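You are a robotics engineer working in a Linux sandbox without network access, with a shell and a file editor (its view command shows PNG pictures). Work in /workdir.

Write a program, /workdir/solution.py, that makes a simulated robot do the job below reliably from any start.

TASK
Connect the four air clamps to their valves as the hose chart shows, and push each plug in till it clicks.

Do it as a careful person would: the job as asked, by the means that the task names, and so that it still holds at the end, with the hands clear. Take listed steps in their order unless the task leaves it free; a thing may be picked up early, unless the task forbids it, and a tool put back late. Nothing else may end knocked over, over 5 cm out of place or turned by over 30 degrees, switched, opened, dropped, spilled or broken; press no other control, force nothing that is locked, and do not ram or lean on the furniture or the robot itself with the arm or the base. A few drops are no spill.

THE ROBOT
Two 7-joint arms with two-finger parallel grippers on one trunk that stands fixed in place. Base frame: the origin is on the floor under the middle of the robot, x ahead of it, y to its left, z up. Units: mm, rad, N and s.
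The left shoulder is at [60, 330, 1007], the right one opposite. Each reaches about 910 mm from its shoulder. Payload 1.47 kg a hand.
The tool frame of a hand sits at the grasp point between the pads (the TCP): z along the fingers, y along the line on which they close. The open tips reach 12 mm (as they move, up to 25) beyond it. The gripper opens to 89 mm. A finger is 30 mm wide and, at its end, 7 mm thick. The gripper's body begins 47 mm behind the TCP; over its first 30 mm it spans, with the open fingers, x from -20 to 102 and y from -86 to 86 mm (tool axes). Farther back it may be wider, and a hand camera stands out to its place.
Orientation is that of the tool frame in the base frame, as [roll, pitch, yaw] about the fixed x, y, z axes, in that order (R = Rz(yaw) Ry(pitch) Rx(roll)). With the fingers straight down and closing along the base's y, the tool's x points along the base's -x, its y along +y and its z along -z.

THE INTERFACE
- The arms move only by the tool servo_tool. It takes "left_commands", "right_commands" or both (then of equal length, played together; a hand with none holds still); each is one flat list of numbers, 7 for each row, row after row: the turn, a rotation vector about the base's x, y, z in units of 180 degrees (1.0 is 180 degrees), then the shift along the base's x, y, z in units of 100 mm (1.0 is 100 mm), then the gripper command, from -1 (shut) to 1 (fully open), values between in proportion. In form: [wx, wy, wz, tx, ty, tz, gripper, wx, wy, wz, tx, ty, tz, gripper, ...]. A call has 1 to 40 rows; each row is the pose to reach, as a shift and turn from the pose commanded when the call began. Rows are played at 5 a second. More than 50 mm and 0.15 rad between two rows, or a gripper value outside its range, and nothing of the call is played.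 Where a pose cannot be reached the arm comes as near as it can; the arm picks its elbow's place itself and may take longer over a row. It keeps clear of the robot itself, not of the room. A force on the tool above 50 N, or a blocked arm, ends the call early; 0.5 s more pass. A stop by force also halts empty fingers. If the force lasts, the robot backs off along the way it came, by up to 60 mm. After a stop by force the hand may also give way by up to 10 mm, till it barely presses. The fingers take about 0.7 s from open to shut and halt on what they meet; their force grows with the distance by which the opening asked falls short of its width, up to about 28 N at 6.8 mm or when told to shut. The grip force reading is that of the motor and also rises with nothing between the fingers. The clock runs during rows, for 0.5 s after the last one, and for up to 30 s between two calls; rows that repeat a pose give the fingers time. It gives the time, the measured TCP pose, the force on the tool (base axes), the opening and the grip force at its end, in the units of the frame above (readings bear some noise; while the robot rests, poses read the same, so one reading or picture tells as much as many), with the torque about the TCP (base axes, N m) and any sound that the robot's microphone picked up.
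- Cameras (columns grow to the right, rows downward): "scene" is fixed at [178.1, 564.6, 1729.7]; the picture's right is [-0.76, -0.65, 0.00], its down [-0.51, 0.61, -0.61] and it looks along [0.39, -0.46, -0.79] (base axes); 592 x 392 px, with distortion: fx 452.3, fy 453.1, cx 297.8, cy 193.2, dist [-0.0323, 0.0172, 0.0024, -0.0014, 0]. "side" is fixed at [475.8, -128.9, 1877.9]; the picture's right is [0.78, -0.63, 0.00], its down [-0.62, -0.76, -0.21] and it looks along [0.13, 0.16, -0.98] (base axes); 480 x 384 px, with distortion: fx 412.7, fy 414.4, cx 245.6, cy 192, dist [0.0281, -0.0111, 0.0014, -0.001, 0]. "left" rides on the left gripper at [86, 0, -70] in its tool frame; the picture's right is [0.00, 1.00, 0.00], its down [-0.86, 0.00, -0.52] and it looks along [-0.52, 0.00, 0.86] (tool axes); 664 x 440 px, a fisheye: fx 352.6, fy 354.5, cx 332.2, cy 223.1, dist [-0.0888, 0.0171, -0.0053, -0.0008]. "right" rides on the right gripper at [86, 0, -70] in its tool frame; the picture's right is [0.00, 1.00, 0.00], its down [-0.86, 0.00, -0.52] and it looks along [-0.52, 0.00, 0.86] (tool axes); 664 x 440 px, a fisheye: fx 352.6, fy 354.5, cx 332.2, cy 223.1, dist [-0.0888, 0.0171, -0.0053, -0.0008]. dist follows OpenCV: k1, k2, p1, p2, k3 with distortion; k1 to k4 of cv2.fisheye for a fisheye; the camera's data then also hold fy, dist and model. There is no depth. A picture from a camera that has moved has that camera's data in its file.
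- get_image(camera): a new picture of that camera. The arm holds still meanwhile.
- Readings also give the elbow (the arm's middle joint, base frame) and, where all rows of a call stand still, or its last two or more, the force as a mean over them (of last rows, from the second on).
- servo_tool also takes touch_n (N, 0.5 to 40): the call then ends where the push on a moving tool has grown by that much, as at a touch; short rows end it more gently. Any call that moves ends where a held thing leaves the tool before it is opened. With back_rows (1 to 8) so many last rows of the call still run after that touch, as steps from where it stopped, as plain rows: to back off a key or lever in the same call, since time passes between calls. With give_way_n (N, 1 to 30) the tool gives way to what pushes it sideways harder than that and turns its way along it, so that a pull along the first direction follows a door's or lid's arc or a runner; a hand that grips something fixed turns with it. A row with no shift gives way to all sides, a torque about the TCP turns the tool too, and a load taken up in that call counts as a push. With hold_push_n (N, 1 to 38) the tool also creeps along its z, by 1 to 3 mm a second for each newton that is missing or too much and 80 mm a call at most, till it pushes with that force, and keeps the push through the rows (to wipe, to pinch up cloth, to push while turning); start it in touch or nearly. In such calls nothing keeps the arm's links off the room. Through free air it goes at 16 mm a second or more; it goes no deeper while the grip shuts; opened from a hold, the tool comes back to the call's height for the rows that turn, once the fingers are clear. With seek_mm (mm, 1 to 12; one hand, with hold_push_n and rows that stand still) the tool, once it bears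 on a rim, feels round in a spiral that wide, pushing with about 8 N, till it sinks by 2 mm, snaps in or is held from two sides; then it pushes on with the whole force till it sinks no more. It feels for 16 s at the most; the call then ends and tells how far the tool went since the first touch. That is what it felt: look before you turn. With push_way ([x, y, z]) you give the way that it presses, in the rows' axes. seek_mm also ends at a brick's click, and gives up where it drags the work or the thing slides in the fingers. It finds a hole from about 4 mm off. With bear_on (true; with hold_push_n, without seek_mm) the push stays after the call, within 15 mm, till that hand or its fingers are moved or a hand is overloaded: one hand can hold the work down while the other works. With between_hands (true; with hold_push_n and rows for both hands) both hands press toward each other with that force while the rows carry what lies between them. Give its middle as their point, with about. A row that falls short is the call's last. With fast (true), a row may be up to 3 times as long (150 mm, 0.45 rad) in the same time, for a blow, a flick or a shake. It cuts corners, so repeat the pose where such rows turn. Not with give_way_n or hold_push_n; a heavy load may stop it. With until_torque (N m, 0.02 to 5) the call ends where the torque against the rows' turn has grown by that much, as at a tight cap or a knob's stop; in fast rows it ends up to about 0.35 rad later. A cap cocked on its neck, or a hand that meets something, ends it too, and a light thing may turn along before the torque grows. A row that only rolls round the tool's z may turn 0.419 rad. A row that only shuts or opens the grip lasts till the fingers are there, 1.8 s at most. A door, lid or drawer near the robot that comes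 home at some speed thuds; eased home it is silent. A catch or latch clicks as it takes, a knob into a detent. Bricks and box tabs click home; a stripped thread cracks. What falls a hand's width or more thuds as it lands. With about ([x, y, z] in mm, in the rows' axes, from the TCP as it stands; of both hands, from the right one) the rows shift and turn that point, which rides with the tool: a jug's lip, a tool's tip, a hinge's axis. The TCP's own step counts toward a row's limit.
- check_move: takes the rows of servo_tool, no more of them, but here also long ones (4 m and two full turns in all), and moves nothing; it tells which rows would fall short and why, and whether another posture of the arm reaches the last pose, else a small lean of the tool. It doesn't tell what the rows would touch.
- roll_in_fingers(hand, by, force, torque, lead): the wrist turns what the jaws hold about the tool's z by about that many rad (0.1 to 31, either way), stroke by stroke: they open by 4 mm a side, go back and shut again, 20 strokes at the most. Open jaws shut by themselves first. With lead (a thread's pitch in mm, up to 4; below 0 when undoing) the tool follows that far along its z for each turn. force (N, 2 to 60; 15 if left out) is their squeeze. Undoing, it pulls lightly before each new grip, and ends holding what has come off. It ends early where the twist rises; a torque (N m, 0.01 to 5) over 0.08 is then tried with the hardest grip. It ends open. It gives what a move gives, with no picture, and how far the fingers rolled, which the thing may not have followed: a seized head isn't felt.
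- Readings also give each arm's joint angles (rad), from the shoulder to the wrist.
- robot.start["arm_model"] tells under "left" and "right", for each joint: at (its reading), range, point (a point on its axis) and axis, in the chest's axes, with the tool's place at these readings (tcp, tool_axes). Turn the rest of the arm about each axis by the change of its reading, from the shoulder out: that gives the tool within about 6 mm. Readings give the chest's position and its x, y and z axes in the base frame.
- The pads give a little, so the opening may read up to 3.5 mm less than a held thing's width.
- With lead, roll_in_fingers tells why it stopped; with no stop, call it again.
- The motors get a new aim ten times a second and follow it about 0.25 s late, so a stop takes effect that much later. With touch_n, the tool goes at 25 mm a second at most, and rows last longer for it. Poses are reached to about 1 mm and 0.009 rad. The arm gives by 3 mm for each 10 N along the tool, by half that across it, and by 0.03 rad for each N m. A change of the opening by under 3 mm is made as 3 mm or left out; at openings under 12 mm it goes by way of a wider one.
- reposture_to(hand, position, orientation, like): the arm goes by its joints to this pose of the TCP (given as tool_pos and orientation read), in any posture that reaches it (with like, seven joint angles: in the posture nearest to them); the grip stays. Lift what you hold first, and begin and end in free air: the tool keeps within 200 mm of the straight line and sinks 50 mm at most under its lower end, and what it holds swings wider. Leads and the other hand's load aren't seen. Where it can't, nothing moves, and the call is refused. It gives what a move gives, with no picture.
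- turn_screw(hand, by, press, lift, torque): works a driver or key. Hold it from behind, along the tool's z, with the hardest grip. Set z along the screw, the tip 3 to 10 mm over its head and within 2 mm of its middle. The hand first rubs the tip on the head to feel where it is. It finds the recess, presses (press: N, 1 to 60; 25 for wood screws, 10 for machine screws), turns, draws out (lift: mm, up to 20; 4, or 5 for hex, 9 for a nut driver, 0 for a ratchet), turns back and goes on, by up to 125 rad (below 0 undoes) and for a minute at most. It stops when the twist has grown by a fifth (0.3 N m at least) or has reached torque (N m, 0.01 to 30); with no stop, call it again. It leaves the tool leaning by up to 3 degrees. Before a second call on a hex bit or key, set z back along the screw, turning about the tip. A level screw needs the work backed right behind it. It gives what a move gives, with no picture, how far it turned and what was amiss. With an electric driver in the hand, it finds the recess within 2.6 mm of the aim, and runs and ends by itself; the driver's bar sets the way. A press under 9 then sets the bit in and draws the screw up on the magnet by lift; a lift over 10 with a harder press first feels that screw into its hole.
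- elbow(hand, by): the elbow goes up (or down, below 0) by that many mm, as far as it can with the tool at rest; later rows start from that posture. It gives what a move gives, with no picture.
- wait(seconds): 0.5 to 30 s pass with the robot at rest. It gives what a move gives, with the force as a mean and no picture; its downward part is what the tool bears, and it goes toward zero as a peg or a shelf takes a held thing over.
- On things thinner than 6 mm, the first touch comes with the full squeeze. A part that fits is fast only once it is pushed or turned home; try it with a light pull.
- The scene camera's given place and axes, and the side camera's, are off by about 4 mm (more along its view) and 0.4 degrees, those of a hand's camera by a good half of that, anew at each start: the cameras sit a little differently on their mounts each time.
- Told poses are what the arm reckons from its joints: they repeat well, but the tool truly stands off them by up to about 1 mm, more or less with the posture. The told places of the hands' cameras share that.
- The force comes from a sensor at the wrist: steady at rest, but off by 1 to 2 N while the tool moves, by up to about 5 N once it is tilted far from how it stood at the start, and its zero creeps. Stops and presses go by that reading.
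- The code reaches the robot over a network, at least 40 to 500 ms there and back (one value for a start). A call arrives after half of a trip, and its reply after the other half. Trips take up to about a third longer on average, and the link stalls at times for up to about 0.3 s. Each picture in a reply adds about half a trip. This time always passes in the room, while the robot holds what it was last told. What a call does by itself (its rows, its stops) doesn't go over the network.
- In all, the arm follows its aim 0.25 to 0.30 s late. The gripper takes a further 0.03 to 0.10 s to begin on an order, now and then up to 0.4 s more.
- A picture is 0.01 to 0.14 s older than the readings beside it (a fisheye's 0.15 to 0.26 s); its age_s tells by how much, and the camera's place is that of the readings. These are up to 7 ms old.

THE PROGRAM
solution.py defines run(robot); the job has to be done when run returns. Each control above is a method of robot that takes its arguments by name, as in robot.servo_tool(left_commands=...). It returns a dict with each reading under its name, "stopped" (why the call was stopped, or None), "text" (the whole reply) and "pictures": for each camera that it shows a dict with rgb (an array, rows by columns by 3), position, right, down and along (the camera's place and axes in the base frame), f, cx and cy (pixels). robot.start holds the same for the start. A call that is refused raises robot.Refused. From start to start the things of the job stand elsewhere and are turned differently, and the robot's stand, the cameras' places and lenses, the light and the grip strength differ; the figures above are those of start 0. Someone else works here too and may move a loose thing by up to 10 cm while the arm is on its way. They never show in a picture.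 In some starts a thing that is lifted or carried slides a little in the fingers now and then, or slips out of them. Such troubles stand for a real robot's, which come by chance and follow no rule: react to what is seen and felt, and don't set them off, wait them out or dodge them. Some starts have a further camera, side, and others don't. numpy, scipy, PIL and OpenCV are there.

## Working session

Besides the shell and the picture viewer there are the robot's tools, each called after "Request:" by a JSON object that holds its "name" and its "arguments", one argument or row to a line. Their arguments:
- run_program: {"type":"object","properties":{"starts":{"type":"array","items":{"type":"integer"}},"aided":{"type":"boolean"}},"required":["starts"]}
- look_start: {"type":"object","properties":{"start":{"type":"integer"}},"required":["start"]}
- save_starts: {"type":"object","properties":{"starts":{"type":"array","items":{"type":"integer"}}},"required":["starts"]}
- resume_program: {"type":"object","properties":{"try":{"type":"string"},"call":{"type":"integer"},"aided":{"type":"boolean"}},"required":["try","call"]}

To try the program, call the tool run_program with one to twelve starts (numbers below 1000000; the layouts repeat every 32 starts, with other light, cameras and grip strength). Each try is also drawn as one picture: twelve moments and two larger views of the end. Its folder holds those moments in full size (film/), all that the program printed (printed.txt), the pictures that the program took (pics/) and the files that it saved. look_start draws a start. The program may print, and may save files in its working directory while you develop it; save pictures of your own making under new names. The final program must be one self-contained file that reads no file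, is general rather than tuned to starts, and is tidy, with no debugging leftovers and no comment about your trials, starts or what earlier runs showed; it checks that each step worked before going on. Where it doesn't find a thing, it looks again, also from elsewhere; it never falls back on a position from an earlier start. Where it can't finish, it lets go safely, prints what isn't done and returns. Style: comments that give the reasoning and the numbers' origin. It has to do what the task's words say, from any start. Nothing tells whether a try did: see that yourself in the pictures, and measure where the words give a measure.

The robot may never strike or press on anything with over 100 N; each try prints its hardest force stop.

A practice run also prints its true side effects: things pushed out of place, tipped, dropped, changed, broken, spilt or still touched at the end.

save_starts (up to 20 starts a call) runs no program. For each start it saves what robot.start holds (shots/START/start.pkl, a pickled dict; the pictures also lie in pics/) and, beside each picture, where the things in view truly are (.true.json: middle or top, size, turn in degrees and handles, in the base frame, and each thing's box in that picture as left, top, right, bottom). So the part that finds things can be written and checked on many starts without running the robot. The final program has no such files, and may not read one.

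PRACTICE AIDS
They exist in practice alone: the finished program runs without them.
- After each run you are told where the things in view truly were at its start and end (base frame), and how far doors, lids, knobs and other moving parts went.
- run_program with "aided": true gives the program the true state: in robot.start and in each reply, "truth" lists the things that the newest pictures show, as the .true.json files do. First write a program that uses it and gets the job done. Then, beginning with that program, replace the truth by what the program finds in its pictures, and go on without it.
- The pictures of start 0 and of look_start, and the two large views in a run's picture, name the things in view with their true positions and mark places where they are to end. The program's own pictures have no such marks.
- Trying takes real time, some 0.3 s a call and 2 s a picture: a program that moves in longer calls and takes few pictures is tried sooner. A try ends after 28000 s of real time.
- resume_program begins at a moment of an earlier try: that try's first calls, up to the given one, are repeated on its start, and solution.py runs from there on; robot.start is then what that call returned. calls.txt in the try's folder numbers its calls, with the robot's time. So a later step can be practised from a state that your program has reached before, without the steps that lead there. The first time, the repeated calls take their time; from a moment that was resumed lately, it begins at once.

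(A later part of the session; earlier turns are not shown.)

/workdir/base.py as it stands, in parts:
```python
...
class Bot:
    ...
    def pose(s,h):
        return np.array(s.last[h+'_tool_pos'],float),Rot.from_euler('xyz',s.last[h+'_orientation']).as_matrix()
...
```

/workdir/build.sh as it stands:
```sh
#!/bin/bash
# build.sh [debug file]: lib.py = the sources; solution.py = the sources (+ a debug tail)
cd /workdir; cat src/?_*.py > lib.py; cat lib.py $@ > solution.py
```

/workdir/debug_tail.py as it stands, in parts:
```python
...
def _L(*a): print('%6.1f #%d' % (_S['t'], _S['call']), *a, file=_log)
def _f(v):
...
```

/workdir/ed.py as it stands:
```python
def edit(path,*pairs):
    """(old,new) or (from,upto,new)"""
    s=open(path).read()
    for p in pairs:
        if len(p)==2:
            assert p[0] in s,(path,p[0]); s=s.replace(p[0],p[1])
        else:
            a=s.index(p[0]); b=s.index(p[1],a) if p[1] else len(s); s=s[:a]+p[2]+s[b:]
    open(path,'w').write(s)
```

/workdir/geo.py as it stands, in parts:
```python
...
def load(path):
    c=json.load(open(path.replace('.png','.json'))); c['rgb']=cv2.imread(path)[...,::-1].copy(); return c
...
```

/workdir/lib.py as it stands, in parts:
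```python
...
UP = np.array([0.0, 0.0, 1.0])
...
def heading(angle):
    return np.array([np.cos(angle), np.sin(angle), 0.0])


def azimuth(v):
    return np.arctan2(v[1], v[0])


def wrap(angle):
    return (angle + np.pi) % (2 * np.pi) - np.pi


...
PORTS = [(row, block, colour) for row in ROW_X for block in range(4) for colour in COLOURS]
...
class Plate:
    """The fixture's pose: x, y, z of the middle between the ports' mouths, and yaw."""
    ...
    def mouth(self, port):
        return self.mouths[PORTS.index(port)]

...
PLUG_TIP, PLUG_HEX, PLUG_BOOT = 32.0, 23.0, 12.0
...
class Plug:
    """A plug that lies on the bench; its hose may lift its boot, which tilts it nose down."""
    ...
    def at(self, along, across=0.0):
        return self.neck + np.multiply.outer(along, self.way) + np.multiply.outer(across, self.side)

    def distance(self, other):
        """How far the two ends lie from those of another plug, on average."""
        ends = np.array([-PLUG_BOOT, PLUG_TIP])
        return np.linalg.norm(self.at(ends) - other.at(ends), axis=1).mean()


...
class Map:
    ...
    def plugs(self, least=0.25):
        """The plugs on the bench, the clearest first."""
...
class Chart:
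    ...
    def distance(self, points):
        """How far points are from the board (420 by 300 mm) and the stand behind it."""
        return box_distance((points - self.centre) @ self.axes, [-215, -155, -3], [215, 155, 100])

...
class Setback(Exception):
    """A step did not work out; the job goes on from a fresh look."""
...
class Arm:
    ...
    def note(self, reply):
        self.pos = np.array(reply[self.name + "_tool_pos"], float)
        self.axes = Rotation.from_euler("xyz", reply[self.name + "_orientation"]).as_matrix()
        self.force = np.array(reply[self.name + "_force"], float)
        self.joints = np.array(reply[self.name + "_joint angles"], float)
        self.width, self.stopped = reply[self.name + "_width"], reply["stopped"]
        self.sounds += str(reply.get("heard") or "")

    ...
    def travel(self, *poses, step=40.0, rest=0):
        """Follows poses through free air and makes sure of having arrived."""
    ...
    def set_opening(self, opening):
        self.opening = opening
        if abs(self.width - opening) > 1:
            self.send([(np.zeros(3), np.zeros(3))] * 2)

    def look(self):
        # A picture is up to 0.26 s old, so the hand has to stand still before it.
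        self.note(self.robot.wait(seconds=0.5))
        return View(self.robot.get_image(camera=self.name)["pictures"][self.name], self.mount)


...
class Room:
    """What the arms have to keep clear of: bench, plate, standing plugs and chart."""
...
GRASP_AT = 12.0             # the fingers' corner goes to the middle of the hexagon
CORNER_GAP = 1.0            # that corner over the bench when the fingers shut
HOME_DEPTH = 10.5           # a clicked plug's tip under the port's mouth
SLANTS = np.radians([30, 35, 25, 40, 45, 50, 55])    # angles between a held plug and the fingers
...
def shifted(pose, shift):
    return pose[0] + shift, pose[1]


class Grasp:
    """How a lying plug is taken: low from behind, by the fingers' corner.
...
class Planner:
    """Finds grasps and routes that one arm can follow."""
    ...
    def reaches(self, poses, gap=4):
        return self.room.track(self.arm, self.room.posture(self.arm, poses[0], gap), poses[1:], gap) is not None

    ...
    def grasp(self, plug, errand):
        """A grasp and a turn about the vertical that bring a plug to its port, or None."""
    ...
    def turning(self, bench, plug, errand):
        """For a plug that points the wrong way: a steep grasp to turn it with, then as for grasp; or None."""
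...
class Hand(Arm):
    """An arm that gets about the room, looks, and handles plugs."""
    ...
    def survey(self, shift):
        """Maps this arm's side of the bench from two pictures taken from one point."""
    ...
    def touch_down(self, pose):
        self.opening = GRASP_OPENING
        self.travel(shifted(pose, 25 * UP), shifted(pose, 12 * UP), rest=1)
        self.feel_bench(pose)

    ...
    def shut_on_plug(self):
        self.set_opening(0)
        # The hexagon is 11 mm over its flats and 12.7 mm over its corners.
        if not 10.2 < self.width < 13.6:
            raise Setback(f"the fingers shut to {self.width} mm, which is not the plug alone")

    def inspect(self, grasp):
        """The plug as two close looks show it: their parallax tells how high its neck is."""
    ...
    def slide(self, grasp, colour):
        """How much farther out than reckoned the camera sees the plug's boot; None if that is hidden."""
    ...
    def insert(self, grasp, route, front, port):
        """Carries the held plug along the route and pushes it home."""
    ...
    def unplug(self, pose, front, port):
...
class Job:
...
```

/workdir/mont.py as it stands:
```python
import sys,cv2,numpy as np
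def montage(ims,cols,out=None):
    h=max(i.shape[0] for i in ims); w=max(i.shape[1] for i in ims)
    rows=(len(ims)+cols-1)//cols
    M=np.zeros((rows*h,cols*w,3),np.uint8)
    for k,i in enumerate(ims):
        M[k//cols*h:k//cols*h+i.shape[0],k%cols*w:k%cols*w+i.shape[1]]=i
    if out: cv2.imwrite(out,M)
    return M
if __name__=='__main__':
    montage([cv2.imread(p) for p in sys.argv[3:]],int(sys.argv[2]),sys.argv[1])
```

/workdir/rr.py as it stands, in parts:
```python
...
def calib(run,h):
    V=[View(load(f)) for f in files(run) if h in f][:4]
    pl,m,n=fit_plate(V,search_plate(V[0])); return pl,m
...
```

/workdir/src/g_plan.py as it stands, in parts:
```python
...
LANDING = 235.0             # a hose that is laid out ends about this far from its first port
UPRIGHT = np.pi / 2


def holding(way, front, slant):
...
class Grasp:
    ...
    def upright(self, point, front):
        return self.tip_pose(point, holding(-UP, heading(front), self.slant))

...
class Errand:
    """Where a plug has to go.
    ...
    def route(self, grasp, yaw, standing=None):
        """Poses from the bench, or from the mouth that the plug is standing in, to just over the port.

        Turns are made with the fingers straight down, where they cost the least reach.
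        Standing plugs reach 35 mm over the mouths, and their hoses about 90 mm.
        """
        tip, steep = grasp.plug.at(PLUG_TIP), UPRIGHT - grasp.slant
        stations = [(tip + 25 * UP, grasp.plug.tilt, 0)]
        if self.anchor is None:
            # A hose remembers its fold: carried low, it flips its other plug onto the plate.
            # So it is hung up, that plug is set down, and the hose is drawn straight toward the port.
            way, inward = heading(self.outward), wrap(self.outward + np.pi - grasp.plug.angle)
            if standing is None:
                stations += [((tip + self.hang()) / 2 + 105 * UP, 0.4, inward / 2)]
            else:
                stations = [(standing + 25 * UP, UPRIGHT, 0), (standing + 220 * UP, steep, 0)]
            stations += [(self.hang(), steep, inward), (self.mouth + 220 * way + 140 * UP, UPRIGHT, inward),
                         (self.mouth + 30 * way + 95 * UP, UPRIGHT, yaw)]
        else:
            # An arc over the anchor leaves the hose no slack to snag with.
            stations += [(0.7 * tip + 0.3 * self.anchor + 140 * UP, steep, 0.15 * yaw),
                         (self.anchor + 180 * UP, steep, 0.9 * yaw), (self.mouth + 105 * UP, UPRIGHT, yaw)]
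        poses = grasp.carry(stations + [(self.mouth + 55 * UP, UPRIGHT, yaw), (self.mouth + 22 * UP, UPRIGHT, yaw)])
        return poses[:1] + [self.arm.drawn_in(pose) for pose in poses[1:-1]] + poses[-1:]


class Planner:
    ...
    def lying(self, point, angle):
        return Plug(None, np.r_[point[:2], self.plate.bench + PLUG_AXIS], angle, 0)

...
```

```bash
cd /workdir && cut -c1-220 runs/019_start1/log.txt | head -90; ls runs/019_start1/pics
```

```text
 892.1 #1     repos 0 [ 688.6  289.8 1005.1] F [ 0.3 -0.4  0.7] w 22.0 q [ 0.2  0.6 -0.3  1.1  0.2  1.4 -1.6]   
 893.4 #2     servo 1 [ 688.9  289.7 1005.3] F [ 0.  -0.3  0.7] w 88.8 q [ 0.2  0.6 -0.3  1.1  0.2  1.4 -1.6]   
 896.3 #5     servo 5 [688.8 231.4 972.9] F [-0.4 -0.1  0.8] w 88.8 q [ 0.   0.6 -0.1  1.3  0.8  1.4 -1.9]   
 897.4 #7 > finish l . (V1b C2b)
 897.4 #7 plugs (b(715,259,120|0.69) y(740,-9,135|0.38) b(752,20,-177|0.35))
 897.4 #7 anchor_cost b(715,259,120|0.69) 8.6
 897.4 #7 anchor_cost b(752,20,-177|0.35) 10.0
 897.4 #7 < free_end = b(715,259,120|0.69)
 897.4 #7 clutter 0.00 u 345
 897.4 #7 > pick 
 903.2 #8     repos 0 [693.4 236.2 955.4] F [ 0.  -0.4  1. ] w 88.8 q [ 0.4  0.7 -0.4  1.1  0.2  1.4  2.2]   
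 905.5 #9     servo 4 [693.1 235.8 834. ] F [ 0.  -0.4  1. ] w 88.8 q [ 0.4  0.8 -0.3  1.3  0.2  1.1  2.2]   
 906.6 #11 plugs (b(715,259,119|0.64))
 907.8 #12     servo 2 [725.3 268.4 834. ] F [-0.2 -0.6  1.2] w 88.8 q [ 0.3  0.9 -0.3  1.1  0.2  1.2  2.1]   
 908.9 #14 plugs (b(714,259,119|0.63))
 908.9 #14 < inspect  = b(714,259,119|0.69)
 910.5 #15     servo 4 [704.8 276.9 780.3] F [ 0.  -0.2  0.9] w 19.6 q [ 0.3  0.9 -0.3  1.3  0.2  1.   2.1]   
 913.5 #16     servo 11 [704.8 277.1 767. ] F [-0.5 -0.1  1.3] w 19.2 q [ 0.3  0.9 -0.3  1.3  0.2  1.   2.1] stopped in row 11 (left hand): the force on the tool changed by as much as was asked; the commanded pose now li
 914.5 #17     servo 1 [703.8 277.3 767.8] F [ 0.  -0.4  0.9] w 19.6 q [ 0.3  0.9 -0.3  1.3  0.2  1.   2.1]   
 916.5 #18     servo 2 [704.  277.3 768. ] F [-0.8  0.2  2.7] w 12.7 q [ 0.3  0.9 -0.3  1.3  0.2  1.   2.1]   
 916.5 #18 < pick  = G[b(714,259,119|0.69) 85]
 916.5 #18 > turn_round G[b(714,259,119|0.69) 85] G[s(705,258,75|0.00) 35]
 919.1 #19     servo 10 [711.3 278.  768. ] F [-1.  -0.3  5.8] w 12.7 q [ 0.2  0.9 -0.2  1.4  0.1  0.9  1.4]   
 921.1 #20     servo 2 [711.1 278.  767.8] F [-0.2 -0.3  1.1] w 12.7 q [ 0.2  0.9 -0.2  1.4  0.1  0.9  1.4]   
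 924.6 #21     servo 13 [706.  257.  766.3] F [ 1.6 -0.2  6.4] w 12.7 q [ 0.8  1.1 -0.6  1.3 -0.4  1.   2. ]   
 925.7 #23 < sight = -8.0/50.5
 927.1 #24     servo 2 [706.1 257.2 766.3] F [-0.9 -0.6  6.8] w 12.7 q [ 0.8  1.1 -0.6  1.3 -0.4  1.   2. ]   
 927.1 #24 < turn_round  = G[b(705,258,75|0.69) 35]
 927.1 #24 errand C2b front 185 slant 35
 935.7 #25     servo 40 [657.2  26.8 971.5] F [0.3 0.8 1. ] w 12.7 q [ 0.2  0.6  0.4  1.4 -0.5  1.1 -2.1]   
 937.7 #26     servo 7 [603.  -16.  847.5] F [0.1 0.1 0.5] w 12.7 q [ 0.4  0.5  0.3  1.8 -1.1  0.6 -1.6]   
 938.8 #28 < sight = -7.7/-28.9
 945.2 #29     servo 28 [603.1 -14.9 820.7] F [-0.1  0.3  0.8] w 12.7 q [ 0.4  0.6  0.2  1.8 -1.2  0.5 -1.5]   
 946.1 #30     servo 1 [603.9 -13.7 822.2] F [-0.2  0.2  0.3] w 12.7 q [ 0.4  0.6  0.2  1.8 -1.2  0.5 -1.5]   
 947.3 #31     servo 3 [603.5 -15.1 822.6] F [-0.4  0.4  0.8] w 12.7 q [ 0.4  0.6  0.2  1.8 -1.2  0.5 -1.5]   
 948.1 #32     servo 1 [603.4 -15.1 820.6] F [-0.3  0.5  0.8] w 12.7 q [ 0.4  0.6  0.2  1.8 -1.2  0.5 -1.5]   
 949.0 #33     servo 1 [603.4 -15.3 819.8] F [-1.1  1.   3.4] w 12.7 q [ 0.4  0.6  0.2  1.8 -1.2  0.5 -1.5]   
 950.0 #34     servo 2 [603.3 -15.2 819.6] F [-1.3  0.7  6. ] w 12.7 q [ 0.4  0.6  0.2  1.8 -1.2  0.5 -1.5]   
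 951.0 #35     servo 2 [603.3 -15.2 819.5] F [-0.3  0.8  9.6] w 12.7 q [ 0.4  0.6  0.2  1.8 -1.2  0.5 -1.5]   
 952.0 #36     servo 2 [603.3 -15.4 819.4] F [-1.1  1.2 13.2] w 12.7 q [ 0.4  0.6  0.2  1.8 -1.2  0.5 -1.5]   
 953.5 #37     servo 4 [603.2 -15.  819.8] F [ 0.5 -0.4  2.9] w 12.7 q [ 0.4  0.6  0.2  1.8 -1.2  0.5 -1.5]   
 953.5 #37 < seat  = None
 954.5 #38     servo 2 [602.7 -14.7 824.5] F [-0.3  0.7  0.7] w 12.7 q [ 0.4  0.6  0.2  1.8 -1.2  0.5 -1.5]   
 955.5 #39     servo 1 [600.6 -14.6 823.6] F [0.1 0.6 0.8] w 12.7 q [ 0.4  0.6  0.2  1.8 -1.2  0.5 -1.5]   
 956.8 #40     servo 3 [599.4 -14.6 821.6] F [-0.3  0.2  0.9] w 12.7 q [ 0.4  0.6  0.2  1.8 -1.2  0.5 -1.5]   
 957.6 #41     servo 1 [599.6 -14.9 819.2] F [0.  0.3 0.7] w 12.7 q [ 0.4  0.6  0.2  1.8 -1.2  0.5 -1.5]   
 958.4 #42     servo 1 [599.5 -14.7 818.1] F [0.1 0.2 0.8] w 12.7 q [ 0.4  0.6  0.2  1.8 -1.2  0.5 -1.5]   
 959.2 #43     servo 1 [599.5 -14.9 816.3] F [-0.5  0.5  1.1] w 12.7 q [ 0.4  0.6  0.2  1.8 -1.2  0.5 -1.5]   
 960.1 #44     servo 1 [599.  -15.  813.7] F [-0.9  0.1  1. ] w 12.7 q [ 0.4  0.6  0.2  1.8 -1.2  0.5 -1.5]   
 960.9 #45     servo 1 [598.7 -15.3 811.6] F [-1.2 -0.1  1.1] w 12.7 q [ 0.4  0.6  0.2  1.8 -1.2  0.5 -1.4]   
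 961.8 #46     servo 1 [598.8 -15.5 811.4] F [-3.   0.3  3.4] w 12.7 q [ 0.4  0.6  0.2  1.8 -1.2  0.5 -1.4]   
 962.8 #47     servo 2 [598.8 -15.5 811.4] F [-2.4  0.6  6. ] w 12.7 q [ 0.4  0.6  0.2  1.8 -1.2  0.5 -1.4]   
 963.8 #48     servo 2 [598.7 -15.5 811.2] F [-1.5  0.5  9. ] w 12.7 q [ 0.5  0.6  0.2  1.8 -1.2  0.5 -1.4]   
 964.9 #49     servo 2 [598.6 -15.6 811.1] F [-2.3  0.5 12.6] w 12.7 q [ 0.5  0.6  0.2  1.8 -1.2  0.5 -1.4]   
 966.3 #50     servo 4 [598.8 -15.6 811.4] F [-1.   0.2  3.3] w 12.7 q [ 0.4  0.6  0.2  1.8 -1.2  0.5 -1.4]   
 966.3 #50 < seat  = None
 967.5 #51     servo 3 [598.5 -15.  824.2] F [-0.1  0.2  0.8] w 12.7 q [ 0.4  0.6  0.2  1.8 -1.2  0.5 -1.5]   
 968.4 #52     servo 1 [607.4 -14.3 823.8] F [-0.5  0.3  0.7] w 12.7 q [ 0.4  0.6  0.2  1.8 -1.2  0.5 -1.5]   
 969.6 #53     servo 3 [607.8 -13.8 821.2] F [-0.3  0.5  0.5] w 12.7 q [ 0.4  0.6  0.2  1.8 -1.2  0.5 -1.5]   
 970.4 #54     servo 1 [607.6 -13.6 820.1] F [-0.6  0.3  0.8] w 12.7 q [ 0.4  0.6  0.2  1.8 -1.2  0.5 -1.5]   
 971.2 #55     servo 1 [608.1 -14.  819.3] F [0.4 0.2 3.1] w 12.7 q [ 0.4  0.6  0.2  1.8 -1.2  0.5 -1.5]   
 972.3 #56     servo 2 [608.7 -14.  818.5] F [1.6 0.5 7.1] w 12.7 q [ 0.4  0.6  0.2  1.8 -1.2  0.5 -1.5]   
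 973.3 #57     servo 2 [609.1 -13.9 818. ] F [2.6 0.2 9.4] w 12.7 q [ 0.4  0.6  0.2  1.8 -1.2  0.5 -1.5]   
 974.3 #58     servo 2 [609.7 -13.9 817. ] F [ 3.6  0.  11.4] w 12.7 q [ 0.4  0.6  0.2  1.8 -1.2  0.5 -1.5]   
 975.4 #59     servo 2 [609.5 -13.9 816.9] F [ 2.7  0.2 14.9] w 12.7 q [ 0.4  0.6  0.2  1.8 -1.2  0.5 -1.5]   
 975.4 #59 < seat  = [-0.3  0.5  0.5]
 976.4 #60     servo 2 [609.5 -14.1 816.7] F [ 1.1  1.1 19.9] w 12.7 q [ 0.4  0.6  0.2  1.8 -1.2  0.5 -1.5]   
 977.5 #61     servo 2 [609.5 -14.2 816.6] F [-0.7  2.3 23.3] w 12.7 q [ 0.4  0.6  0.2  1.8 -1.2  0.5 -1.5]   
 978.5 #62     servo 2 [609.7 -14.2 816.7] F [ 0.8  2.  26.4] w 12.3 q [ 0.4  0.6  0.2  1.8 -1.2  0.5 -1.5]   
 979.5 #63     servo 2 [609.6 -14.2 816.6] F [ 0.3  1.4 28.4] w 12.3 q [ 0.4  0.6  0.2  1.8 -1.2  0.5 -1.5]   
 980.5 #64     servo 2 [609.5 -14.2 816.5] F [ 0.2  1.2 30.6] w 12.3 q [ 0.4  0.6  0.2  1.8 -1.2  0.5 -1.5]   
 983.5 #65     servo 10 [609.5 -14.1 816.8] F [ 2.6 -0.8  2.9] w 12.3 q [ 0.4  0.6  0.2  1.8 -1.2  0.5 -1.5]   
 984.6 #67 < sight = -0.4/1.6
 984.6 #67 > regrip 
 986.9 #68     servo 2 [609.6 -14.1 816.8] F [-0.4  0.7  0.9] w 19.2 q [ 0.4  0.6  0.2  1.8 -1.2  0.5 -1.5]   
 988.3 #69     servo 4 [607.8 -13.1 824.9] F [-0.2  0.6  0.7] w 19.2 q [ 0.4  0.6  0.2  1.8 -1.1  0.5 -1.5]   
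 989.5 #70     servo 2 [607.8 -13.1 824.9] F [-0.6  0.5  1. ] w 0.0 q [ 0.4  0.6  0.2  1.8 -1.1  0.5 -1.5]   
 989.5 #70 ! regrip the fingers shut to 0.0 mm, which is not the plug alone
 989.5 #70 ! press_home the fingers shut to 0.0 mm, which is not the plug alone
 989.5 #70 ! bring the fingers shut to 0.0 mm, which is not the plug alone
 989.5 #70 ! finish the fingers shut to 0.0 mm, which is not the plug alone
 989.5 #70 PRINT trying again: the fingers shut to 0.0 mm, which is not the plug alone
 991.0 #71     servo 2 [607.8 -13.1 824.9] F [-0.5  0.3  0.8] w 20.0 q [ 0.4  0.6  0.2  1.8 -1.1  0.5 -1.5]   
 991.0 #71 PRINT end t=991 real=132 calls=71
680_left.json
680_left.png
683_left.json
683_left.png
687_left.json
687_left.png
690_left.json
690_left.png
699_left.json
699_left.png
705_left.json
705_left.png
744_left.json
744_left.png
```

```bash
cd /workdir && python3 -c "
import cv2,numpy as np
from mont import montage
ims=[cv2.imread('runs/019_start1/pics/%d_left.png'%i)[100:400,182:482].copy() for i in (690,699,705,744)]
montage(ims,4,'v/a.png')"
```

```text
(no output)
```

View /workdir/v/a.png

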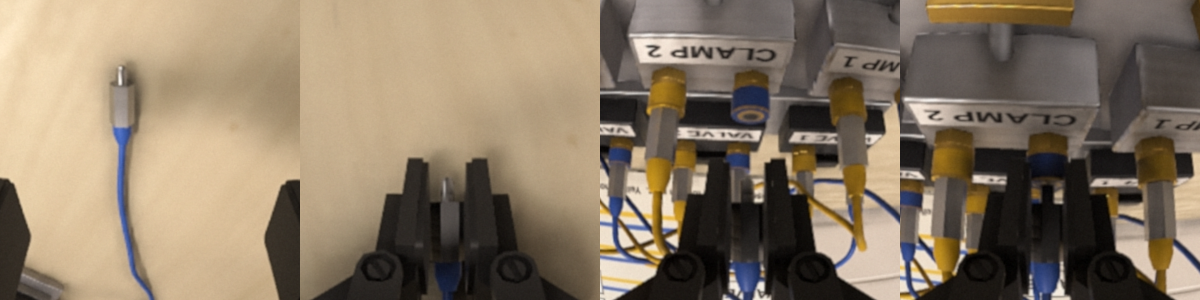

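```bash
cd /workdir && cat > tt.py <<'EOF'


# ---- turning experiment
def _truth(h, tag, g):
    h.look(); T = _S['truth']; T = T['things'] if isinstance(T, dict) else T
    c = g.plug.at(10)
    t = min((t for t in T if 'plug' in t['name']), key=lambda t: np.linalg.norm(t['centre'] - c))
    d = t['centre'] - c
    _L('TRUTH', tag, 'along %.1f side %.1f z %.1f' % (d @ g.plug.way, d @ g.plug.side, t['centre'][2]), {k: v for k, v in t.items() if k.startswith(('turn', 'size'))}, 'want %.0f' % np.degrees(g.plug.angle), 'w', h.width)
def _gr(plug, slant, floor, at):
    g = Grasp(plug, slant, floor)
    own = min(GRASP_AT, PLUG_TIP - HOME_DEPTH - 9.6 * np.tan(min(slant, SLANTS.max())))
    g.pose = shifted(g.pose, (at - own) * plug.way); return g
def _tr(self, steep, low, variant, s0):
    held = steep.plug
    plug = Plug(held.colour, np.r_[low.plug.neck[:2], held.neck[2]], low.plug.angle, held.score, held.tilt)
    grasps = [_gr(plug, slant, self.plate.bench, at) for slant, at in zip(np.linspace(steep.slant, low.slant, 7), np.linspace(s0, 12, 7))]
    poses = [shifted(grasp.pose, (self.pos[2] - steep.pose[0][2] - CORNER_GAP) * UP) for grasp in grasps]
    self.travel(shifted(steep.pose, 16 * UP), shifted(poses[0], 18 * UP), shifted(poses[0], UP), step=10)
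    _truth(self, 'turned', grasps[0])
    if variant == 'C':
        self.set_opening(self.width + 3.5); _truth(self, 'opened', grasps[0])
    self.travel(*poses, step=10); _truth(self, 'leant', grasps[-1])
    if variant == 'A':
        self.set_opening(self.width + 3.5); _truth(self, 'opened', grasps[-1])
    self.set_opening(0); _truth(self, 'shut', grasps[-1])
    self.slide(grasps[-1], plug.colour)
def _bring2(j, hand, bench, plug, errands):
    planner = Planner(hand, j.room)
    for variant, s0 in VARIANTS:
        plan = planner.turning(bench, plug, errands[0])
        made = _gr(hand.inspect(plan[0]), plan[0].slant, hand.plate.bench, s0)
        hand.touch_down(made.pose); hand.shut_on_plug(); _L('TRUTH variant', variant, s0, _f(plan))
        _tr(hand, made, plan[1], variant, s0)
        hand.set_opening(24)
        bench = hand.survey((0, 0, 0)); plug = min(bench.plugs(), key=lambda p: p.distance(plug))
    return True
Job.bring = _bring2
VARIANTS = [('C', -2), ('A', 4), ('A', -2), ('C', 4)]
EOF
./build.sh debug_tail.py res.py tt.py
```

```text
(no output)
```

Request:
{"name": "resume_program", "arguments": {
  "try": "018_start1",
  "call": 621,
  "aided": true
}}

```text
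start 1: the program ran to its end; ended at 1087 s after 148 calls; force stops 0; side effects: none; picture: runs/020_start1/film.png
truly, at the start (base frame, mm): blue hose middle [573.0, 264.0, 743.0]; blue hose plug middle [569.0, 157.0, 746.0], turned 78.0 degrees; blue hose plug middle [532.0, 165.0, 746.0], turned 78.0 degrees; yellow hose middle [608.0, -430.0, 743.0]; yellow hose plug middle [610.0, -323.0, 746.0], turned 99.0 degrees; yellow hose plug middle [572.0, -329.0, 746.0], turned 99.0 degrees; blue hose middle [730.0, -320.0, 746.0]; blue hose plug middle [806.0, -245.0, 746.0], turned 47.0 degrees; blue hose plug middle [768.0, -242.0, 746.0], turned 160.0 degrees; yellow hose middle [696.0, 273.0, 743.0]; yellow hose plug middle [699.0, 166.0, 746.0], turned 81.0 degrees; yellow hose plug middle [661.0, 172.0, 746.0], turned 81.0 degrees; blue hose middle [761.0, 257.0, 743.0]; blue hose plug middle [770.0, 150.0, 746.0], turned 85.0 degrees; blue hose plug middle [732.0, 153.0, 746.0], turned 84.0 degrees; yellow hose middle [745.0, -435.0, 743.0]
truly, at the end (base frame, mm): blue hose middle [765.0, 132.0, 783.0]; blue hose plug middle [712.0, 67.0, 806.0], turned -174.0 degrees; blue hose plug middle [696.0, 259.0, 746.0], turned 32.0 degrees; yellow hose middle [704.0, -136.0, 826.0]; yellow hose plug middle [624.0, -208.0, 807.0], turned -19.0 degrees; yellow hose plug middle [711.0, -48.0, 807.0], turned 52.0 degrees; blue hose middle [700.0, -114.0, 822.0]; blue hose plug middle [712.0, -12.0, 806.0], turned 174.0 degrees; blue hose plug middle [625.0, -172.0, 806.0], turned -5.0 degrees; yellow hose middle [708.0, -21.0, 826.0]; yellow hose plug middle [711.0, -128.0, 807.0], turned -103.0 degrees; yellow hose plug middle [625.0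, 32.0, 806.0], turned -145.0 degrees; blue hose middle [708.0, 11.0, 822.0]; blue hose plug middle [712.0, -92.0, 806.0], turned -86.0 degrees; blue hose plug middle [625.0, 68.0, 806.0], turned -168.0 degrees; yellow hose middle [740.0, -435.0, 743.0]
end t=1086 real=161 calls=148
```

```bash
cd /workdir && grep -E "TRUTH|sight|PRINT" runs/020_start1/log.txt | cut -c1-200
```

```text
 914.9 #18 TRUTH variant C -2 (G[b(715,259,120|0.69) 85] G[s(706,258,75|0.00) 35] -4.37)
 918.7 #21 TRUTH turned along -0.6 side -0.1 z 746.0 {'size': [11.0, 13.0, 44.0]} want 75 w 11.2
 921.0 #24 TRUTH opened along -0.8 side 0.9 z 747.0 {'size': [11.0, 13.0, 44.0]} want 75 w 14.4
 925.8 #27 TRUTH leant along 8.4 side 1.2 z 747.0 {'size': [11.0, 13.0, 44.0]} want 75 w 14.4
 928.3 #30 TRUTH shut along 9.6 side 0.5 z 747.0 {'size': [11.0, 13.0, 44.0]} want 75 w 13.3
 929.5 #32 < sight = 9.3/49.0
 961.1 #53 TRUTH variant A 4 (G[b(711,266,117|0.65) 85] G[s(702,265,72|0.00) 35] -4.31)
 964.9 #56 TRUTH turned along -1.7 side 0.6 z 746.0 {'size': [11.0, 13.0, 44.0]} want 72 w 12.7
 969.4 #59 TRUTH leant along -1.1 side -1.3 z 755.0 {'size': [11.0, 13.0, 44.0]} want 72 w 12.7
 972.8 #62 TRUTH opened along -2.6 side -2.9 z 746.0 {'size': [11.0, 13.0, 44.0]} want 72 w 16.4
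 975.4 #65 TRUTH shut along -2.7 side -6.0 z 746.0 {'size': [11.0, 13.0, 44.0]} want 72 w 0.0
 976.7 #67 < sight = ?/39.4
1009.7 #89 TRUTH variant A -2 (G[b(712,259,122|0.67) 85] G[s(703,258,77|0.00) 35] -4.39)
1013.4 #92 TRUTH turned along 0.4 side 0.0 z 746.0 {'size': [11.0, 13.0, 44.0]} want 77 w 12.7
1017.9 #95 TRUTH leant along 5.7 side -0.8 z 755.0 {'size': [11.0, 13.0, 44.0]} want 77 w 11.2
1021.2 #98 TRUTH opened along 6.2 side 1.4 z 748.0 {'size': [11.0, 13.0, 44.0]} want 77 w 14.4
1024.2 #101 TRUTH shut along 7.7 side -0.3 z 748.0 {'size': [11.0, 13.0, 44.0]} want 77 w 11.2
1025.5 #103 < sight = 8.8/47.0
1057.2 #124 TRUTH variant C 4 (G[b(708,265,125|0.68) 85] G[s(699,263,80|0.00) 30] -4.46)
1061.1 #127 TRUTH turned along -0.4 side -0.2 z 746.0 {'size': [11.0, 13.0, 44.0]} want 80 w 12.7
1063.6 #130 TRUTH opened along -2.4 side -0.5 z 746.0 {'size': [11.0, 13.0, 44.0]} want 80 w 16.8
1068.2 #133 TRUTH leant along -9.3 side -1.7 z 747.0 {'size': [11.0, 13.0, 44.0]} want 80 w 16.8
1070.9 #136 TRUTH shut along -12.6 side -0.2 z 747.0 {'size': [11.0, 13.0, 44.0]} want 80 w 11.6
1072.2 #138 < sight = -12.2/49.5
1086.3 #148 PRINT end t=1086 real=161 calls=148
```

```bash
cd /workdir && cat > t18.py <<'EOF'
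import re,glob,sys,numpy as np
from lib import *
import json
P={'%s%d%s'%(p[0][0].upper(),p[1]+1,p[2][0]):p for p in PORTS}
from rr import calib
pl=r'([by])\((-?\d+),(-?\d+),(-?\d+)\|'
rows=[]
for run in sorted(sum([glob.glob('runs/%s_*'%a) for a in sys.argv[1:]],[])):
    name=run[5:]
    try: plate=calib(name,'left')[0]
    except Exception as e: print(name,e); continue
    groups=[];pend=None;front=None
    for l in open(run+'/log.txt'):
        r=l.split(None,2)[2] if len(l.split(None,2))>2 else ''
        if r.startswith('> begin'): groups=[];pend=None
        if r.startswith('< hoses'):
            for g in re.findall(r'\(((?:[by]\([^)]*\) ?)+)\)',r): groups.append([tuple(map(float,m[1:])) for m in re.findall(pl,g)])
        if r.startswith('errand'): port=r.split()[1]; front=float(r.split()[3])
        if r.startswith('< bring') and r.strip().endswith('True') and '@' in r:
            p=tuple(map(float,re.search(pl,r).groups()[1:])); out=float(re.search(r'@(-?\d+)',r)[1])
            g=[g for g in groups if p in g and len(g)==2]
            side=None
            if g:
                o=[q for q in g[0] if q!=p][0]; side=np.sign((np.array(o[:2])-p[:2])@heading(np.radians(p[2]+90))[:2])
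            pend=(port,out,side,front)
        if r.startswith('< free_end') and pend:
            m=re.search(pl,r)
            if m:
                q=np.array(list(map(float,m.groups()[1:]))); port,out,side,front=pend; s=np.sign(out); d=q[:2]-plate.mouth(P[port])[:2]
                rows.append((0 if side is None else side*s,port,name[2:3]+name[9:],s*out,s*(front-180),np.hypot(*d),s*np.degrees(azimuth(d))-s*out,s*np.degrees(wrap(np.radians(q[2]-out))),plate.centre[1]*s))
            pend=None
for r in sorted(rows,key=lambda r:(r[0],r[1][0],r[3])): print('%2d %s %s out%3.0f f%3.0f r%3.0f da%3.0f curl%3.0f y%.0f'%r)
EOF
python3 t18.py 016 018
```

```text
Traceback (most recent call last):
  File "/workdir/t18.py", line 25, in <module>
    pend=(port,out,side,front)
          ^^^^
NameError: name 'port' is not defined
```

```bash
cd /workdir && grep -E "bring|hoses|errand|free_end" runs/016_start0/log.txt | head -8 | cut -c1-250; grep -E "bring|hoses|errand|free_end" runs/018_start1/log.txt | head -8 | cut -c1-250
```

```text
  59.2 #43 < hoses = ((b(624,-156,103|0.92) b(661,-148,104|0.89)) (b(834,-213,109|0.73) b(799,-222,108|0.58)))
  59.2 #43 < hoses = ((y(533,-163,90|0.97) y(571,-164,90|0.96)) (y(832,-93,102|0.74) y(795,-100,102|0.67)))
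 113.7 #79 < bring r . b(661,-148,104|0.89) EC4b@-87 = True
 123.8 #88 < free_end = b(650,-213,-115|0.81)
 123.8 #88 < bring r . b(650,-213,-115|0.81) EV2b = False
 157.3 #105 < free_end = b(664,-253,-94|0.85)
 246.4 #161 < bring r . b(664,-253,-94|0.85) EV2b = True
 256.3 #170 < hoses = ((y(533,-163,91|0.95) y(570,-164,90|0.78)) (y(832,-93,101|0.74) y(795,-100,102|0.68)))
  61.7 #49 < hoses = ((b(839,-326,94|0.84) b(803,-331,100|0.77)) (b(767,-251,84|0.73) b(805,-255,82|0.66)))
  61.7 #49 < hoses = ((y(574,-339,101|0.77) y(611,-333,99|0.69)) (y(760,-338,88|0.70)))
  75.3 #60 errand C4b front 175 slant 35
 110.9 #83 < bring r . b(767,-251,84|0.73) (EC4b@-87 EC4b@-82 EC4b@-92) = True
 121.1 #92 < free_end = b(571,-403,-153|0.90)
 139.1 #103 errand V2b front 145 slant 35
 183.2 #129 < bring r . b(571,-403,-153|0.90) (EV2b) = True
 192.9 #138 < hoses = ((y(574,-339,101|0.76) y(612,-332,101|0.75)) (y(723,-340,91|0.69) y(759,-338,89|0.61)))
```

```bash
cd /workdir && sed -i "s/pend=(port,out,side,front)/pend=(re.search(r'E([CV].[by])',r)[1],out,side,front or 180)/" t18.py && python3 t18.py 016 018
```

```text
-1 C1y 810 out 77 f  5 r220 da -0 curl 15 y29
-1 C4b 64 out 82 f -0 r197 da -9 curl 23 y19
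-1 C4b 60 out 87 f -0 r190 da -5 curl 28 y-78
-1 C4y 60 out 87 f -0 r179 da -3 curl 30 y-78
-1 C1b 60 out 87 f  0 r197 da -4 curl 26 y78
-1 C4y 61 out 87 f -0 r182 da-11 curl 23 y70
-1 C4y 62 out 87 f -0 r190 da -7 curl 24 y70
-1 C1b 62 out 87 f  0 r176 da-13 curl 21 y-70
-1 C1b 66 out 87 f  0 r193 da -3 curl 28 y29
-1 C4b 68 out 87 f -0 r185 da -6 curl 32 y-30
-1 C1b 811 out 87 f  5 r195 da -3 curl 27 y-120
-1 C4y 825 out 87 f  5 r184 da -2 curl 30 y20
-1 C1y 825 out 87 f  5 r199 da-10 curl 22 y-20
-1 C1b 825 out 87 f  5 r198 da -1 curl 30 y-20
-1 C4b 88 out 87 f  5 r193 da -5 curl 29 y-30
-1 C4y 64 out 92 f -0 r184 da -7 curl 28 y19
-1 C1b 68 out 92 f  0 r192 da -2 curl 29 y30
-1 C4y 81 out 92 f  5 r179 da -7 curl 26 y70
-1 C1b 88 out 92 f  5 r187 da -4 curl 28 y30
-1 C1y 819 out 97 f  5 r199 da -7 curl 27 y-21
-1 C1b 819 out 97 f  5 r184 da -6 curl 24 y-21
-1 V4b 60 out 92 f -0 r208 da-10 curl 26 y-78
-1 V1b 61 out 92 f  0 r185 da -0 curl 31 y-70
-1 V1b 62 out 92 f  0 r230 da-13 curl 11 y-70
-1 V1b 81 out 92 f  5 r192 da -3 curl 27 y-70
-1 V4y 810 out 92 f  5 r179 da -0 curl 33 y-29
-1 V1b 811 out 92 f  5 r219 da -7 curl 10 y-120
-1 V1b 819 out 92 f  5 r193 da -5 curl 25 y-21
-1 V1b 825 out 92 f  5 r211 da -6 curl 13 y-20
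-1 V1y 60 out 97 f  0 r222 da-25 curl  6 y78
-1 V1b 64 out 97 f  0 r195 da-11 curl 68 y-19
-1 V1y 68 out 97 f  0 r201 da -6 curl 25 y30
-1 V1b 810 out 97 f  5 r211 da -8 curl 13 y29
-1 V1y 825 out102 f  5 r186 da -7 curl 29 y-20
-1 V4b 62 out112 f -0 r167 da-11 curl 25 y70
 1 C1b 64 out 77 f  0 r257 da-12 curl  5 y-19
 1 C1y 64 out 82 f  0 r261 da  1 curl  3 y-19
 1 C1y 88 out 82 f  5 r197 da -3 curl 27 y30
 1 C1y 60 out 87 f  0 r215 da  2 curl 30 y78
 1 C4b 61 out 87 f -0 r251 da  5 curl  1 y70
 1 C1y 61 out 87 f  0 r179 da-23 curl  8 y-70
 1 C1b 61 out 87 f  0 r252 da-18 curl-10 y-70
 1 C4b 62 out 87 f -0 r256 da -9 curl -2 y70
 1 C1y 62 out 87 f  0 r285 da -4 curl  9 y-70
 1 C1y 66 out 87 f  0 r253 da-13 curl -4 y29
 1 C4y 68 out 87 f -0 r167 da-20 curl 13 y-30
 1 C1y 68 out 87 f  0 r192 da -3 curl 27 y30
 1 C4b 81 out 87 f  5 r237 da 16 curl 66 y70
 1 C1y 81 out 87 f  5 r248 da-13 curl-13 y-70
 1 C1b 81 out 87 f  5 r252 da-18 curl-11 y-70
 1 C4y 810 out 87 f  5 r255 da-11 curl -1 y-29
 1 C1y 811 out 87 f  5 r133 da-18 curl-24 y-120
 1 C4b 813 out 87 f  5 r252 da-13 curl -7 y22
 1 C1y 813 out 87 f  5 r251 da-12 curl -2 y-22
 1 C1b 813 out 87 f  5 r258 da -9 curl 20 y-22
 1 C4b 825 out 87 f  5 r250 da -9 curl -1 y20
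 1 C4y 88 out 87 f  5 r252 da -9 curl 14 y-30
 1 C4b 66 out 92 f -0 r260 da-20 curl-16 y-29
 1 C4y 813 out 92 f  5 r248 da -9 curl  1 y22
 1 C4b 819 out 92 f  5 r159 da-26 curl-68 y21
 1 C4b 86 out 92 f  5 r259 da-23 curl -2 y-29
 1 C4b 810 out 97 f  5 r180 da-15 curl  8 y-29
 1 C4y 66 out102 f -0 r174 da-27 curl  2 y-29
 1 C1b 810 out102 f  5 r168 da-15 curl 18 y29
 1 C4b 811 out102 f  5 r250 da -3 curl 18 y120
 1 V1y 61 out 92 f  0 r245 da -6 curl  9 y-70
 1 V1y 64 out 92 f  0 r136 da-19 curl  0 y-19
 1 V1y 81 out 92 f  5 r138 da-28 curl  5 y-70
 1 V4b 810 out 92 f  5 r250 da-14 curl -6 y-29
 1 V1b 60 out 97 f  0 r 96 da-28 curl  0 y78
 1 V4y 62 out 97 f -0 r250 da-19 curl-11 y70
 1 V4y 64 out 97 f -0 r253 da-12 curl -2 y19
 1 V1y 66 out 97 f  0 r114 da-27 curl-35 y29
 1 V1y 66 out 97 f  0 r188 da-12 curl 60 y29
 1 V1y 810 out 97 f  5 r246 da-12 curl -1 y29
 1 V4y 825 out 97 f  5 r242 da-15 curl -5 y20
 1 V4b 825 out 97 f  5 r249 da-10 curl -0 y20
 1 V1y 813 out102 f  5 r180 da-11 curl 20 y-22
 1 V4b 64 out107 f -0 r105 da-26 curl  7 y19
 1 V1y 62 out117 f  0 r102 da-22 curl  4 y-70
 1 V1b 66 out122 f  0 r243 da -9 curl  8 y29
```

```bash
cd /workdir && python3 - <<'EOF'
from ed import edit
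edit('src/g_plan.py',("way, inward = heading(self.outward), wrap(self.outward + np.pi - grasp.plug.angle)",
 "way, inward = heading(self.outward), wrap(self.outward + np.pi - grasp.plug.angle)\n            if LAY[0] is not None: inward = yaw + wrap(LAY[0] - grasp.plug.angle - yaw)"),
 ("UPRIGHT = np.pi / 2\n","UPRIGHT = np.pi / 2\nLAY = [None]\n"))
EOF
cat > tt.py <<'EOF'


# ---- lay-out experiment
def _fin(j, hand, bench, link):
    port, f0 = link[0], np.radians(185)
    mouth = hand.plate.mouth(port); pl = Planner(hand, j.room)
    for lay, goal, out in VARIANTS:
        LAY[0] = np.radians(lay); goal = np.radians(goal)
        errand = Errand(hand, port, outward=np.radians(out))
        grasp = Grasp(pl.lying(mouth, f0), SLANTS[0], hand.plate.bench)
        pose = grasp.upright(mouth - HOME_DEPTH * UP, f0)
        route = errand.route(grasp, goal - f0, mouth)
        hand.unplug(pose, f0, port)
        hand.insert(grasp, route, goal, port); f0 = goal
        b = hand.survey((0, 0, 0)); p = [p for p in b.plugs() if p.colour == port[2]][:1]
        for p in p:
            d = p.neck - mouth
            _L('LAND lay %d goal %.0f out %d: r %.0f da %.0f curl %.0f' % (lay, np.degrees(goal), out, np.hypot(*d[:2]), np.degrees(azimuth(d)) - out, np.degrees(p.angle) - out), _f(p), bool(pl.grasp(p, Errand(hand, link[1], port))))
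Job.finish = _fin
VARIANTS = [(140, 185, 92), (160, 185, 92), (185, 185, 92), (120, 185, 92), (140, 167, 92), (140, 185, 105), (140, 185, 80), (270, 185, 92)]
EOF
./build.sh debug_tail.py res.py tt.py
```

```text
(no output)
```

Request:
{"name": "resume_program", "arguments": {
  "try": "018_start1",
  "call": 621
}}

```text
start 1: the program ran to its end; ended at 912 s after 14 calls; force stops 0; side effects: blue hose a is still touched; picture: runs/021_start1/film.png
truly, at the start (base frame, mm): blue hose middle [573.0, 264.0, 743.0]; blue hose plug middle [569.0, 157.0, 746.0], turned 78.0 degrees; blue hose plug middle [532.0, 165.0, 746.0], turned 78.0 degrees; yellow hose middle [608.0, -430.0, 743.0]; yellow hose plug middle [610.0, -323.0, 746.0], turned 99.0 degrees; yellow hose plug middle [572.0, -329.0, 746.0], turned 99.0 degrees; blue hose middle [730.0, -320.0, 746.0]; blue hose plug middle [806.0, -245.0, 746.0], turned 47.0 degrees; blue hose plug middle [768.0, -242.0, 746.0], turned 160.0 degrees; yellow hose middle [696.0, 273.0, 743.0]; yellow hose plug middle [699.0, 166.0, 746.0], turned 81.0 degrees; yellow hose plug middle [661.0, 172.0, 746.0], turned 81.0 degrees; blue hose middle [761.0, 257.0, 743.0]; blue hose plug middle [770.0, 150.0, 746.0], turned 85.0 degrees; blue hose plug middle [732.0, 153.0, 746.0], turned 84.0 degrees; yellow hose middle [745.0, -435.0, 743.0]
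truly, at the end (base frame, mm): blue hose middle [736.0, 258.0, 944.0]; blue hose plug middle [678.0, 277.0, 1047.0], turned 154.0 degrees; blue hose plug middle [756.0, 286.0, 762.0], turned 4.0 degrees; yellow hose middle [704.0, -136.0, 826.0]; yellow hose plug middle [624.0, -208.0, 807.0], turned -19.0 degrees; yellow hose plug middle [711.0, -48.0, 807.0], turned 52.0 degrees; blue hose middle [700.0, -114.0, 822.0]; blue hose plug middle [712.0, -12.0, 806.0], turned 174.0 degrees; blue hose plug middle [625.0, -172.0, 806.0], turned -5.0 degrees; yellow hose middle [708.0, -21.0, 826.0]; yellow hose plug middle [711.0, -128.0, 807.0], turned -103.0 degrees; yellow hose plug middle [625.0, 32.0, 806.0], turned -145.0 degrees; blue hose middle [711.0, 13.0, 826.0]; blue hose plug middle [712.0, -92.0, 806.0], turned -86.0 degrees; blue hose plug middle [625.0, 68.0, 806.0], turned -168.0 degrees; yellow hose middle [740.0, -435.0, 743.0]
call'] += 1; r = getattr(s.r, n)(**k); _S['t'] = r.get('time', _S['t']); _S['truth'] = r.get('truth')
                         ~~~~~~~~~~~~~~~^^^^^
           ~~~~~~~~~~~~^^
Refused: row 1 steps farther than a row can; nothing moved

end t=912 real=22 calls=14
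```

```bash
cd /workdir && grep -E "LAND|PRINT" runs/021_start1/log.txt | cut -c1-200
```

```text
 912.3 #14 PRINT call'] += 1; r = getattr(s.r, n)(**k); _S['t'] = r.get('time', _S['t']); _S['truth'] = r.get('truth')
 912.3 #14 PRINT end t=912 real=22 calls=14
```

```bash
cd /workdir && tail -32 runs/021_start1/log.txt | cut -c1-260 | grep -v '\^\^'; tail -4 runs/021_start1/calls.txt | cut -c1-400
```

```text
  File "solution.py", line 1286, in insert
    self.travel(*route, step=30)
  File "solution.py", line 653, in travel
    self.follow(poses, step, rest)
  File "solution.py", line 647, in follow
    self.send([(turn_between(self.axes, a), p - self.pos) for p, a in waypoints[first:first + 40]], **options)
  File "solution.py", line 631, in send
    self.note(self.robot.servo_tool(**{self.name + "_commands": numbers}, **options))
  File "solution.py", line 1609, in g
    _S['call'] += 1; r = getattr(s.r, n)(**k); _S['t'] = r.get('time', _S['t']); _S['truth'] = r.get('truth')
Refused: row 1 steps farther than a row can; nothing moved
 912.3 #14 PRINT call'] += 1; r = getattr(s.r, n)(**k); _S['t'] = r.get('time', _S['t']); _S['truth'] = r.get('truth')
Refused: row 1 steps farther than a row can; nothing moved

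 912.3 #14 PRINT end t=912 real=22 calls=14
631 903.4 s servo_tool
632 904.7 s servo_tool
633 906.9 s servo_tool
634 912.3 s servo_tool
```

```bash
cd /workdir && grep -E "#(9|1[0-4]) " runs/021_start1/log.txt | cut -c1-400 | head -8
```

```text
 901.0 #9     servo 2 [641.5  61.4 908.1] F [-0.2  0.5  0.7] w 23.7 q [ 0.7  0.4 -0.2  1.9 -0.4  0.5 -2.2]   
 903.4 #10     servo 9 [691.6  65.4 819.2] F [-0.7  0.2  1.1] w 23.7 q [ 0.6  0.7 -0.2  1.7 -0.4  0.3 -2.2]   
 904.7 #11     servo 2 [691.6  65.5 818.4] F [-0.3 -0.4  0.6] w 12.7 q [ 0.6  0.7 -0.2  1.7 -0.4  0.3 -2.2]   
 906.9 #12     servo 7 [692.5  65.7 853.5] F [-0.4  0.8  0.3] w 12.7 q [ 0.6  0.6 -0.2  1.7 -0.4  0.4 -2.2]  pop 
 906.9 #12 errand V1b front 185 slant 30
 912.3 #13     servo 40 [ 668.   283.1 1068.8] F [-0.3 -0.2  0.9] w 12.7 q [-0.5  1.2  2.   0.9 -1.5  2.1 -3.1]   SHORT
 912.3 #14 PRINT call'] += 1; r = getattr(s.r, n)(**k); _S['t'] = r.get('time', _S['t']); _S['truth'] = r.get('truth')
 912.3 #14 PRINT end t=912 real=22 calls=14
```

```bash
cd /workdir && python3 - <<'EOF'
from ed import edit
edit('src/e_arm.py',("""        self.note(self.robot.servo_tool(**{self.name + "_commands": numbers}, **options))
""","""        try:
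            self.note(self.robot.servo_tool(**{self.name + "_commands": numbers}, **options))
        except self.robot.Refused as refusal:
            raise Setback(f"the {self.name} arm was refused a move ({refusal})")
"""))
edit('tt.py',("""        route = errand.route(grasp, goal - f0, mouth)
""","""        for yaw in (goal - f0, goal - f0 + 2 * np.pi):
            route = errand.route(grasp, yaw, mouth)
            if pl.reaches([pose] + route + [grasp.upright(mouth - 13 * UP, goal)]): break
        else:
            _L('LAND no plan', lay, np.degrees(goal), out); continue
"""),("VARIANTS = [",None,"VARIANTS = [(135, 135, 92), (135, 135, 105), (120, 135, 92), (120, 120, 92), (135, 150, 92), (135, 167, 92), (135, 135, 80), (150, 150, 92)]\n"))
EOF
cat > t19.py <<'EOF'
from lib import *
import lib,pickle
class R: start=pickle.load(open('shots/1/start.pkl','rb'))
room=Room(); h=Hand(R,'left',room)
for py in (-120,-70,0,80):
  h.plate=room.plate=Plate([668.5,py,794,0]); room.bench=741; pl=Planner(h,room)
  for port in (('valve',0,'blue'),('valve',0,'yellow'),('clamp',0,'blue'),('clamp',0,'yellow')):
    s=''
    for goal in (100,110,120,130,140,150,160,170,185):
        g=np.radians(goal); lib.LAY[0]=min(g,np.radians(135)); mouth=h.plate.mouth(port)
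        e=Errand(h,port,outward=np.radians(92)); ok=''
        for slant in SLANTS[:3]:
            gr=Grasp(pl.lying(mouth,g),slant,741); route=e.route(gr,0,mouth)
            ok+='+' if pl.reaches(route[4:]+[gr.upright(mouth-13*UP,g)]) else '.'
        s+=' %d%s'%(goal,ok)
    print(py,port[0][0],port[2][0],s)
EOF
./build.sh debug_tail.py res.py tt.py; python3 t19.py
```

```text
-120 v b  100+++ 110+++ 120+++ 130+++ 140+++ 150+++ 160... 170... 185...
-120 v y  100+++ 110+++ 120+++ 130+++ 140+++ 150+++ 160... 170... 185...
-120 c b  100+++ 110+++ 120+++ 130+++ 140+++ 150+++ 160... 170... 185...
-120 c y  100+++ 110+++ 120+++ 130+++ 140+++ 150.+. 160... 170... 185...
-70 v b  100+++ 110+++ 120+++ 130+++ 140+++ 150+++ 160++. 170... 185...
-70 v y  100+++ 110+++ 120+++ 130+++ 140+++ 150+++ 160.+. 170... 185...
-70 c b  100+++ 110+++ 120+++ 130+++ 140+++ 150+++ 160... 170... 185...
-70 c y  100+++ 110+++ 120+++ 130+++ 140+++ 150+++ 160... 170... 185...
0 v b  100+++ 110+++ 120+++ 130+++ 140+++ 150+++ 160+++ 170... 185...
0 v y  100+++ 110+++ 120+++ 130+++ 140+++ 150+++ 160+++ 170... 185...
0 c b  100+++ 110+++ 120+++ 130+++ 140+++ 150+++ 160+++ 170... 185...
0 c y  100+++ 110+++ 120+++ 130+++ 140+++ 150+++ 160.+. 170... 185...
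80 v b  100+++ 110+++ 120+++ 130+++ 140+++ 150+++ 160+++ 170++. 185...
80 v y  100+++ 110+++ 120+++ 130+++ 140+++ 150+++ 160+++ 170.+. 185...
80 c b  100+++ 110+++ 120+++ 130+++ 140+++ 150+++ 160+++ 170... 185...
80 c y  100+++ 110+++ 120+++ 130+++ 140+++ 150+++ 160+++ 170... 185...
```

```bash
cd /workdir && python3 - <<'EOF'
from ed import edit
edit('tt.py',("VARIANTS = [",None,"VARIANTS = [(135, 135, 92), (135, 135, 105), (115, 135, 92), (120, 120, 92), (135, 150, 92), (150, 150, 92), (135, 135, 80), (135, 135, 92)]\n"))
EOF
./build.sh debug_tail.py res.py tt.py
```

```text
(no output)
```

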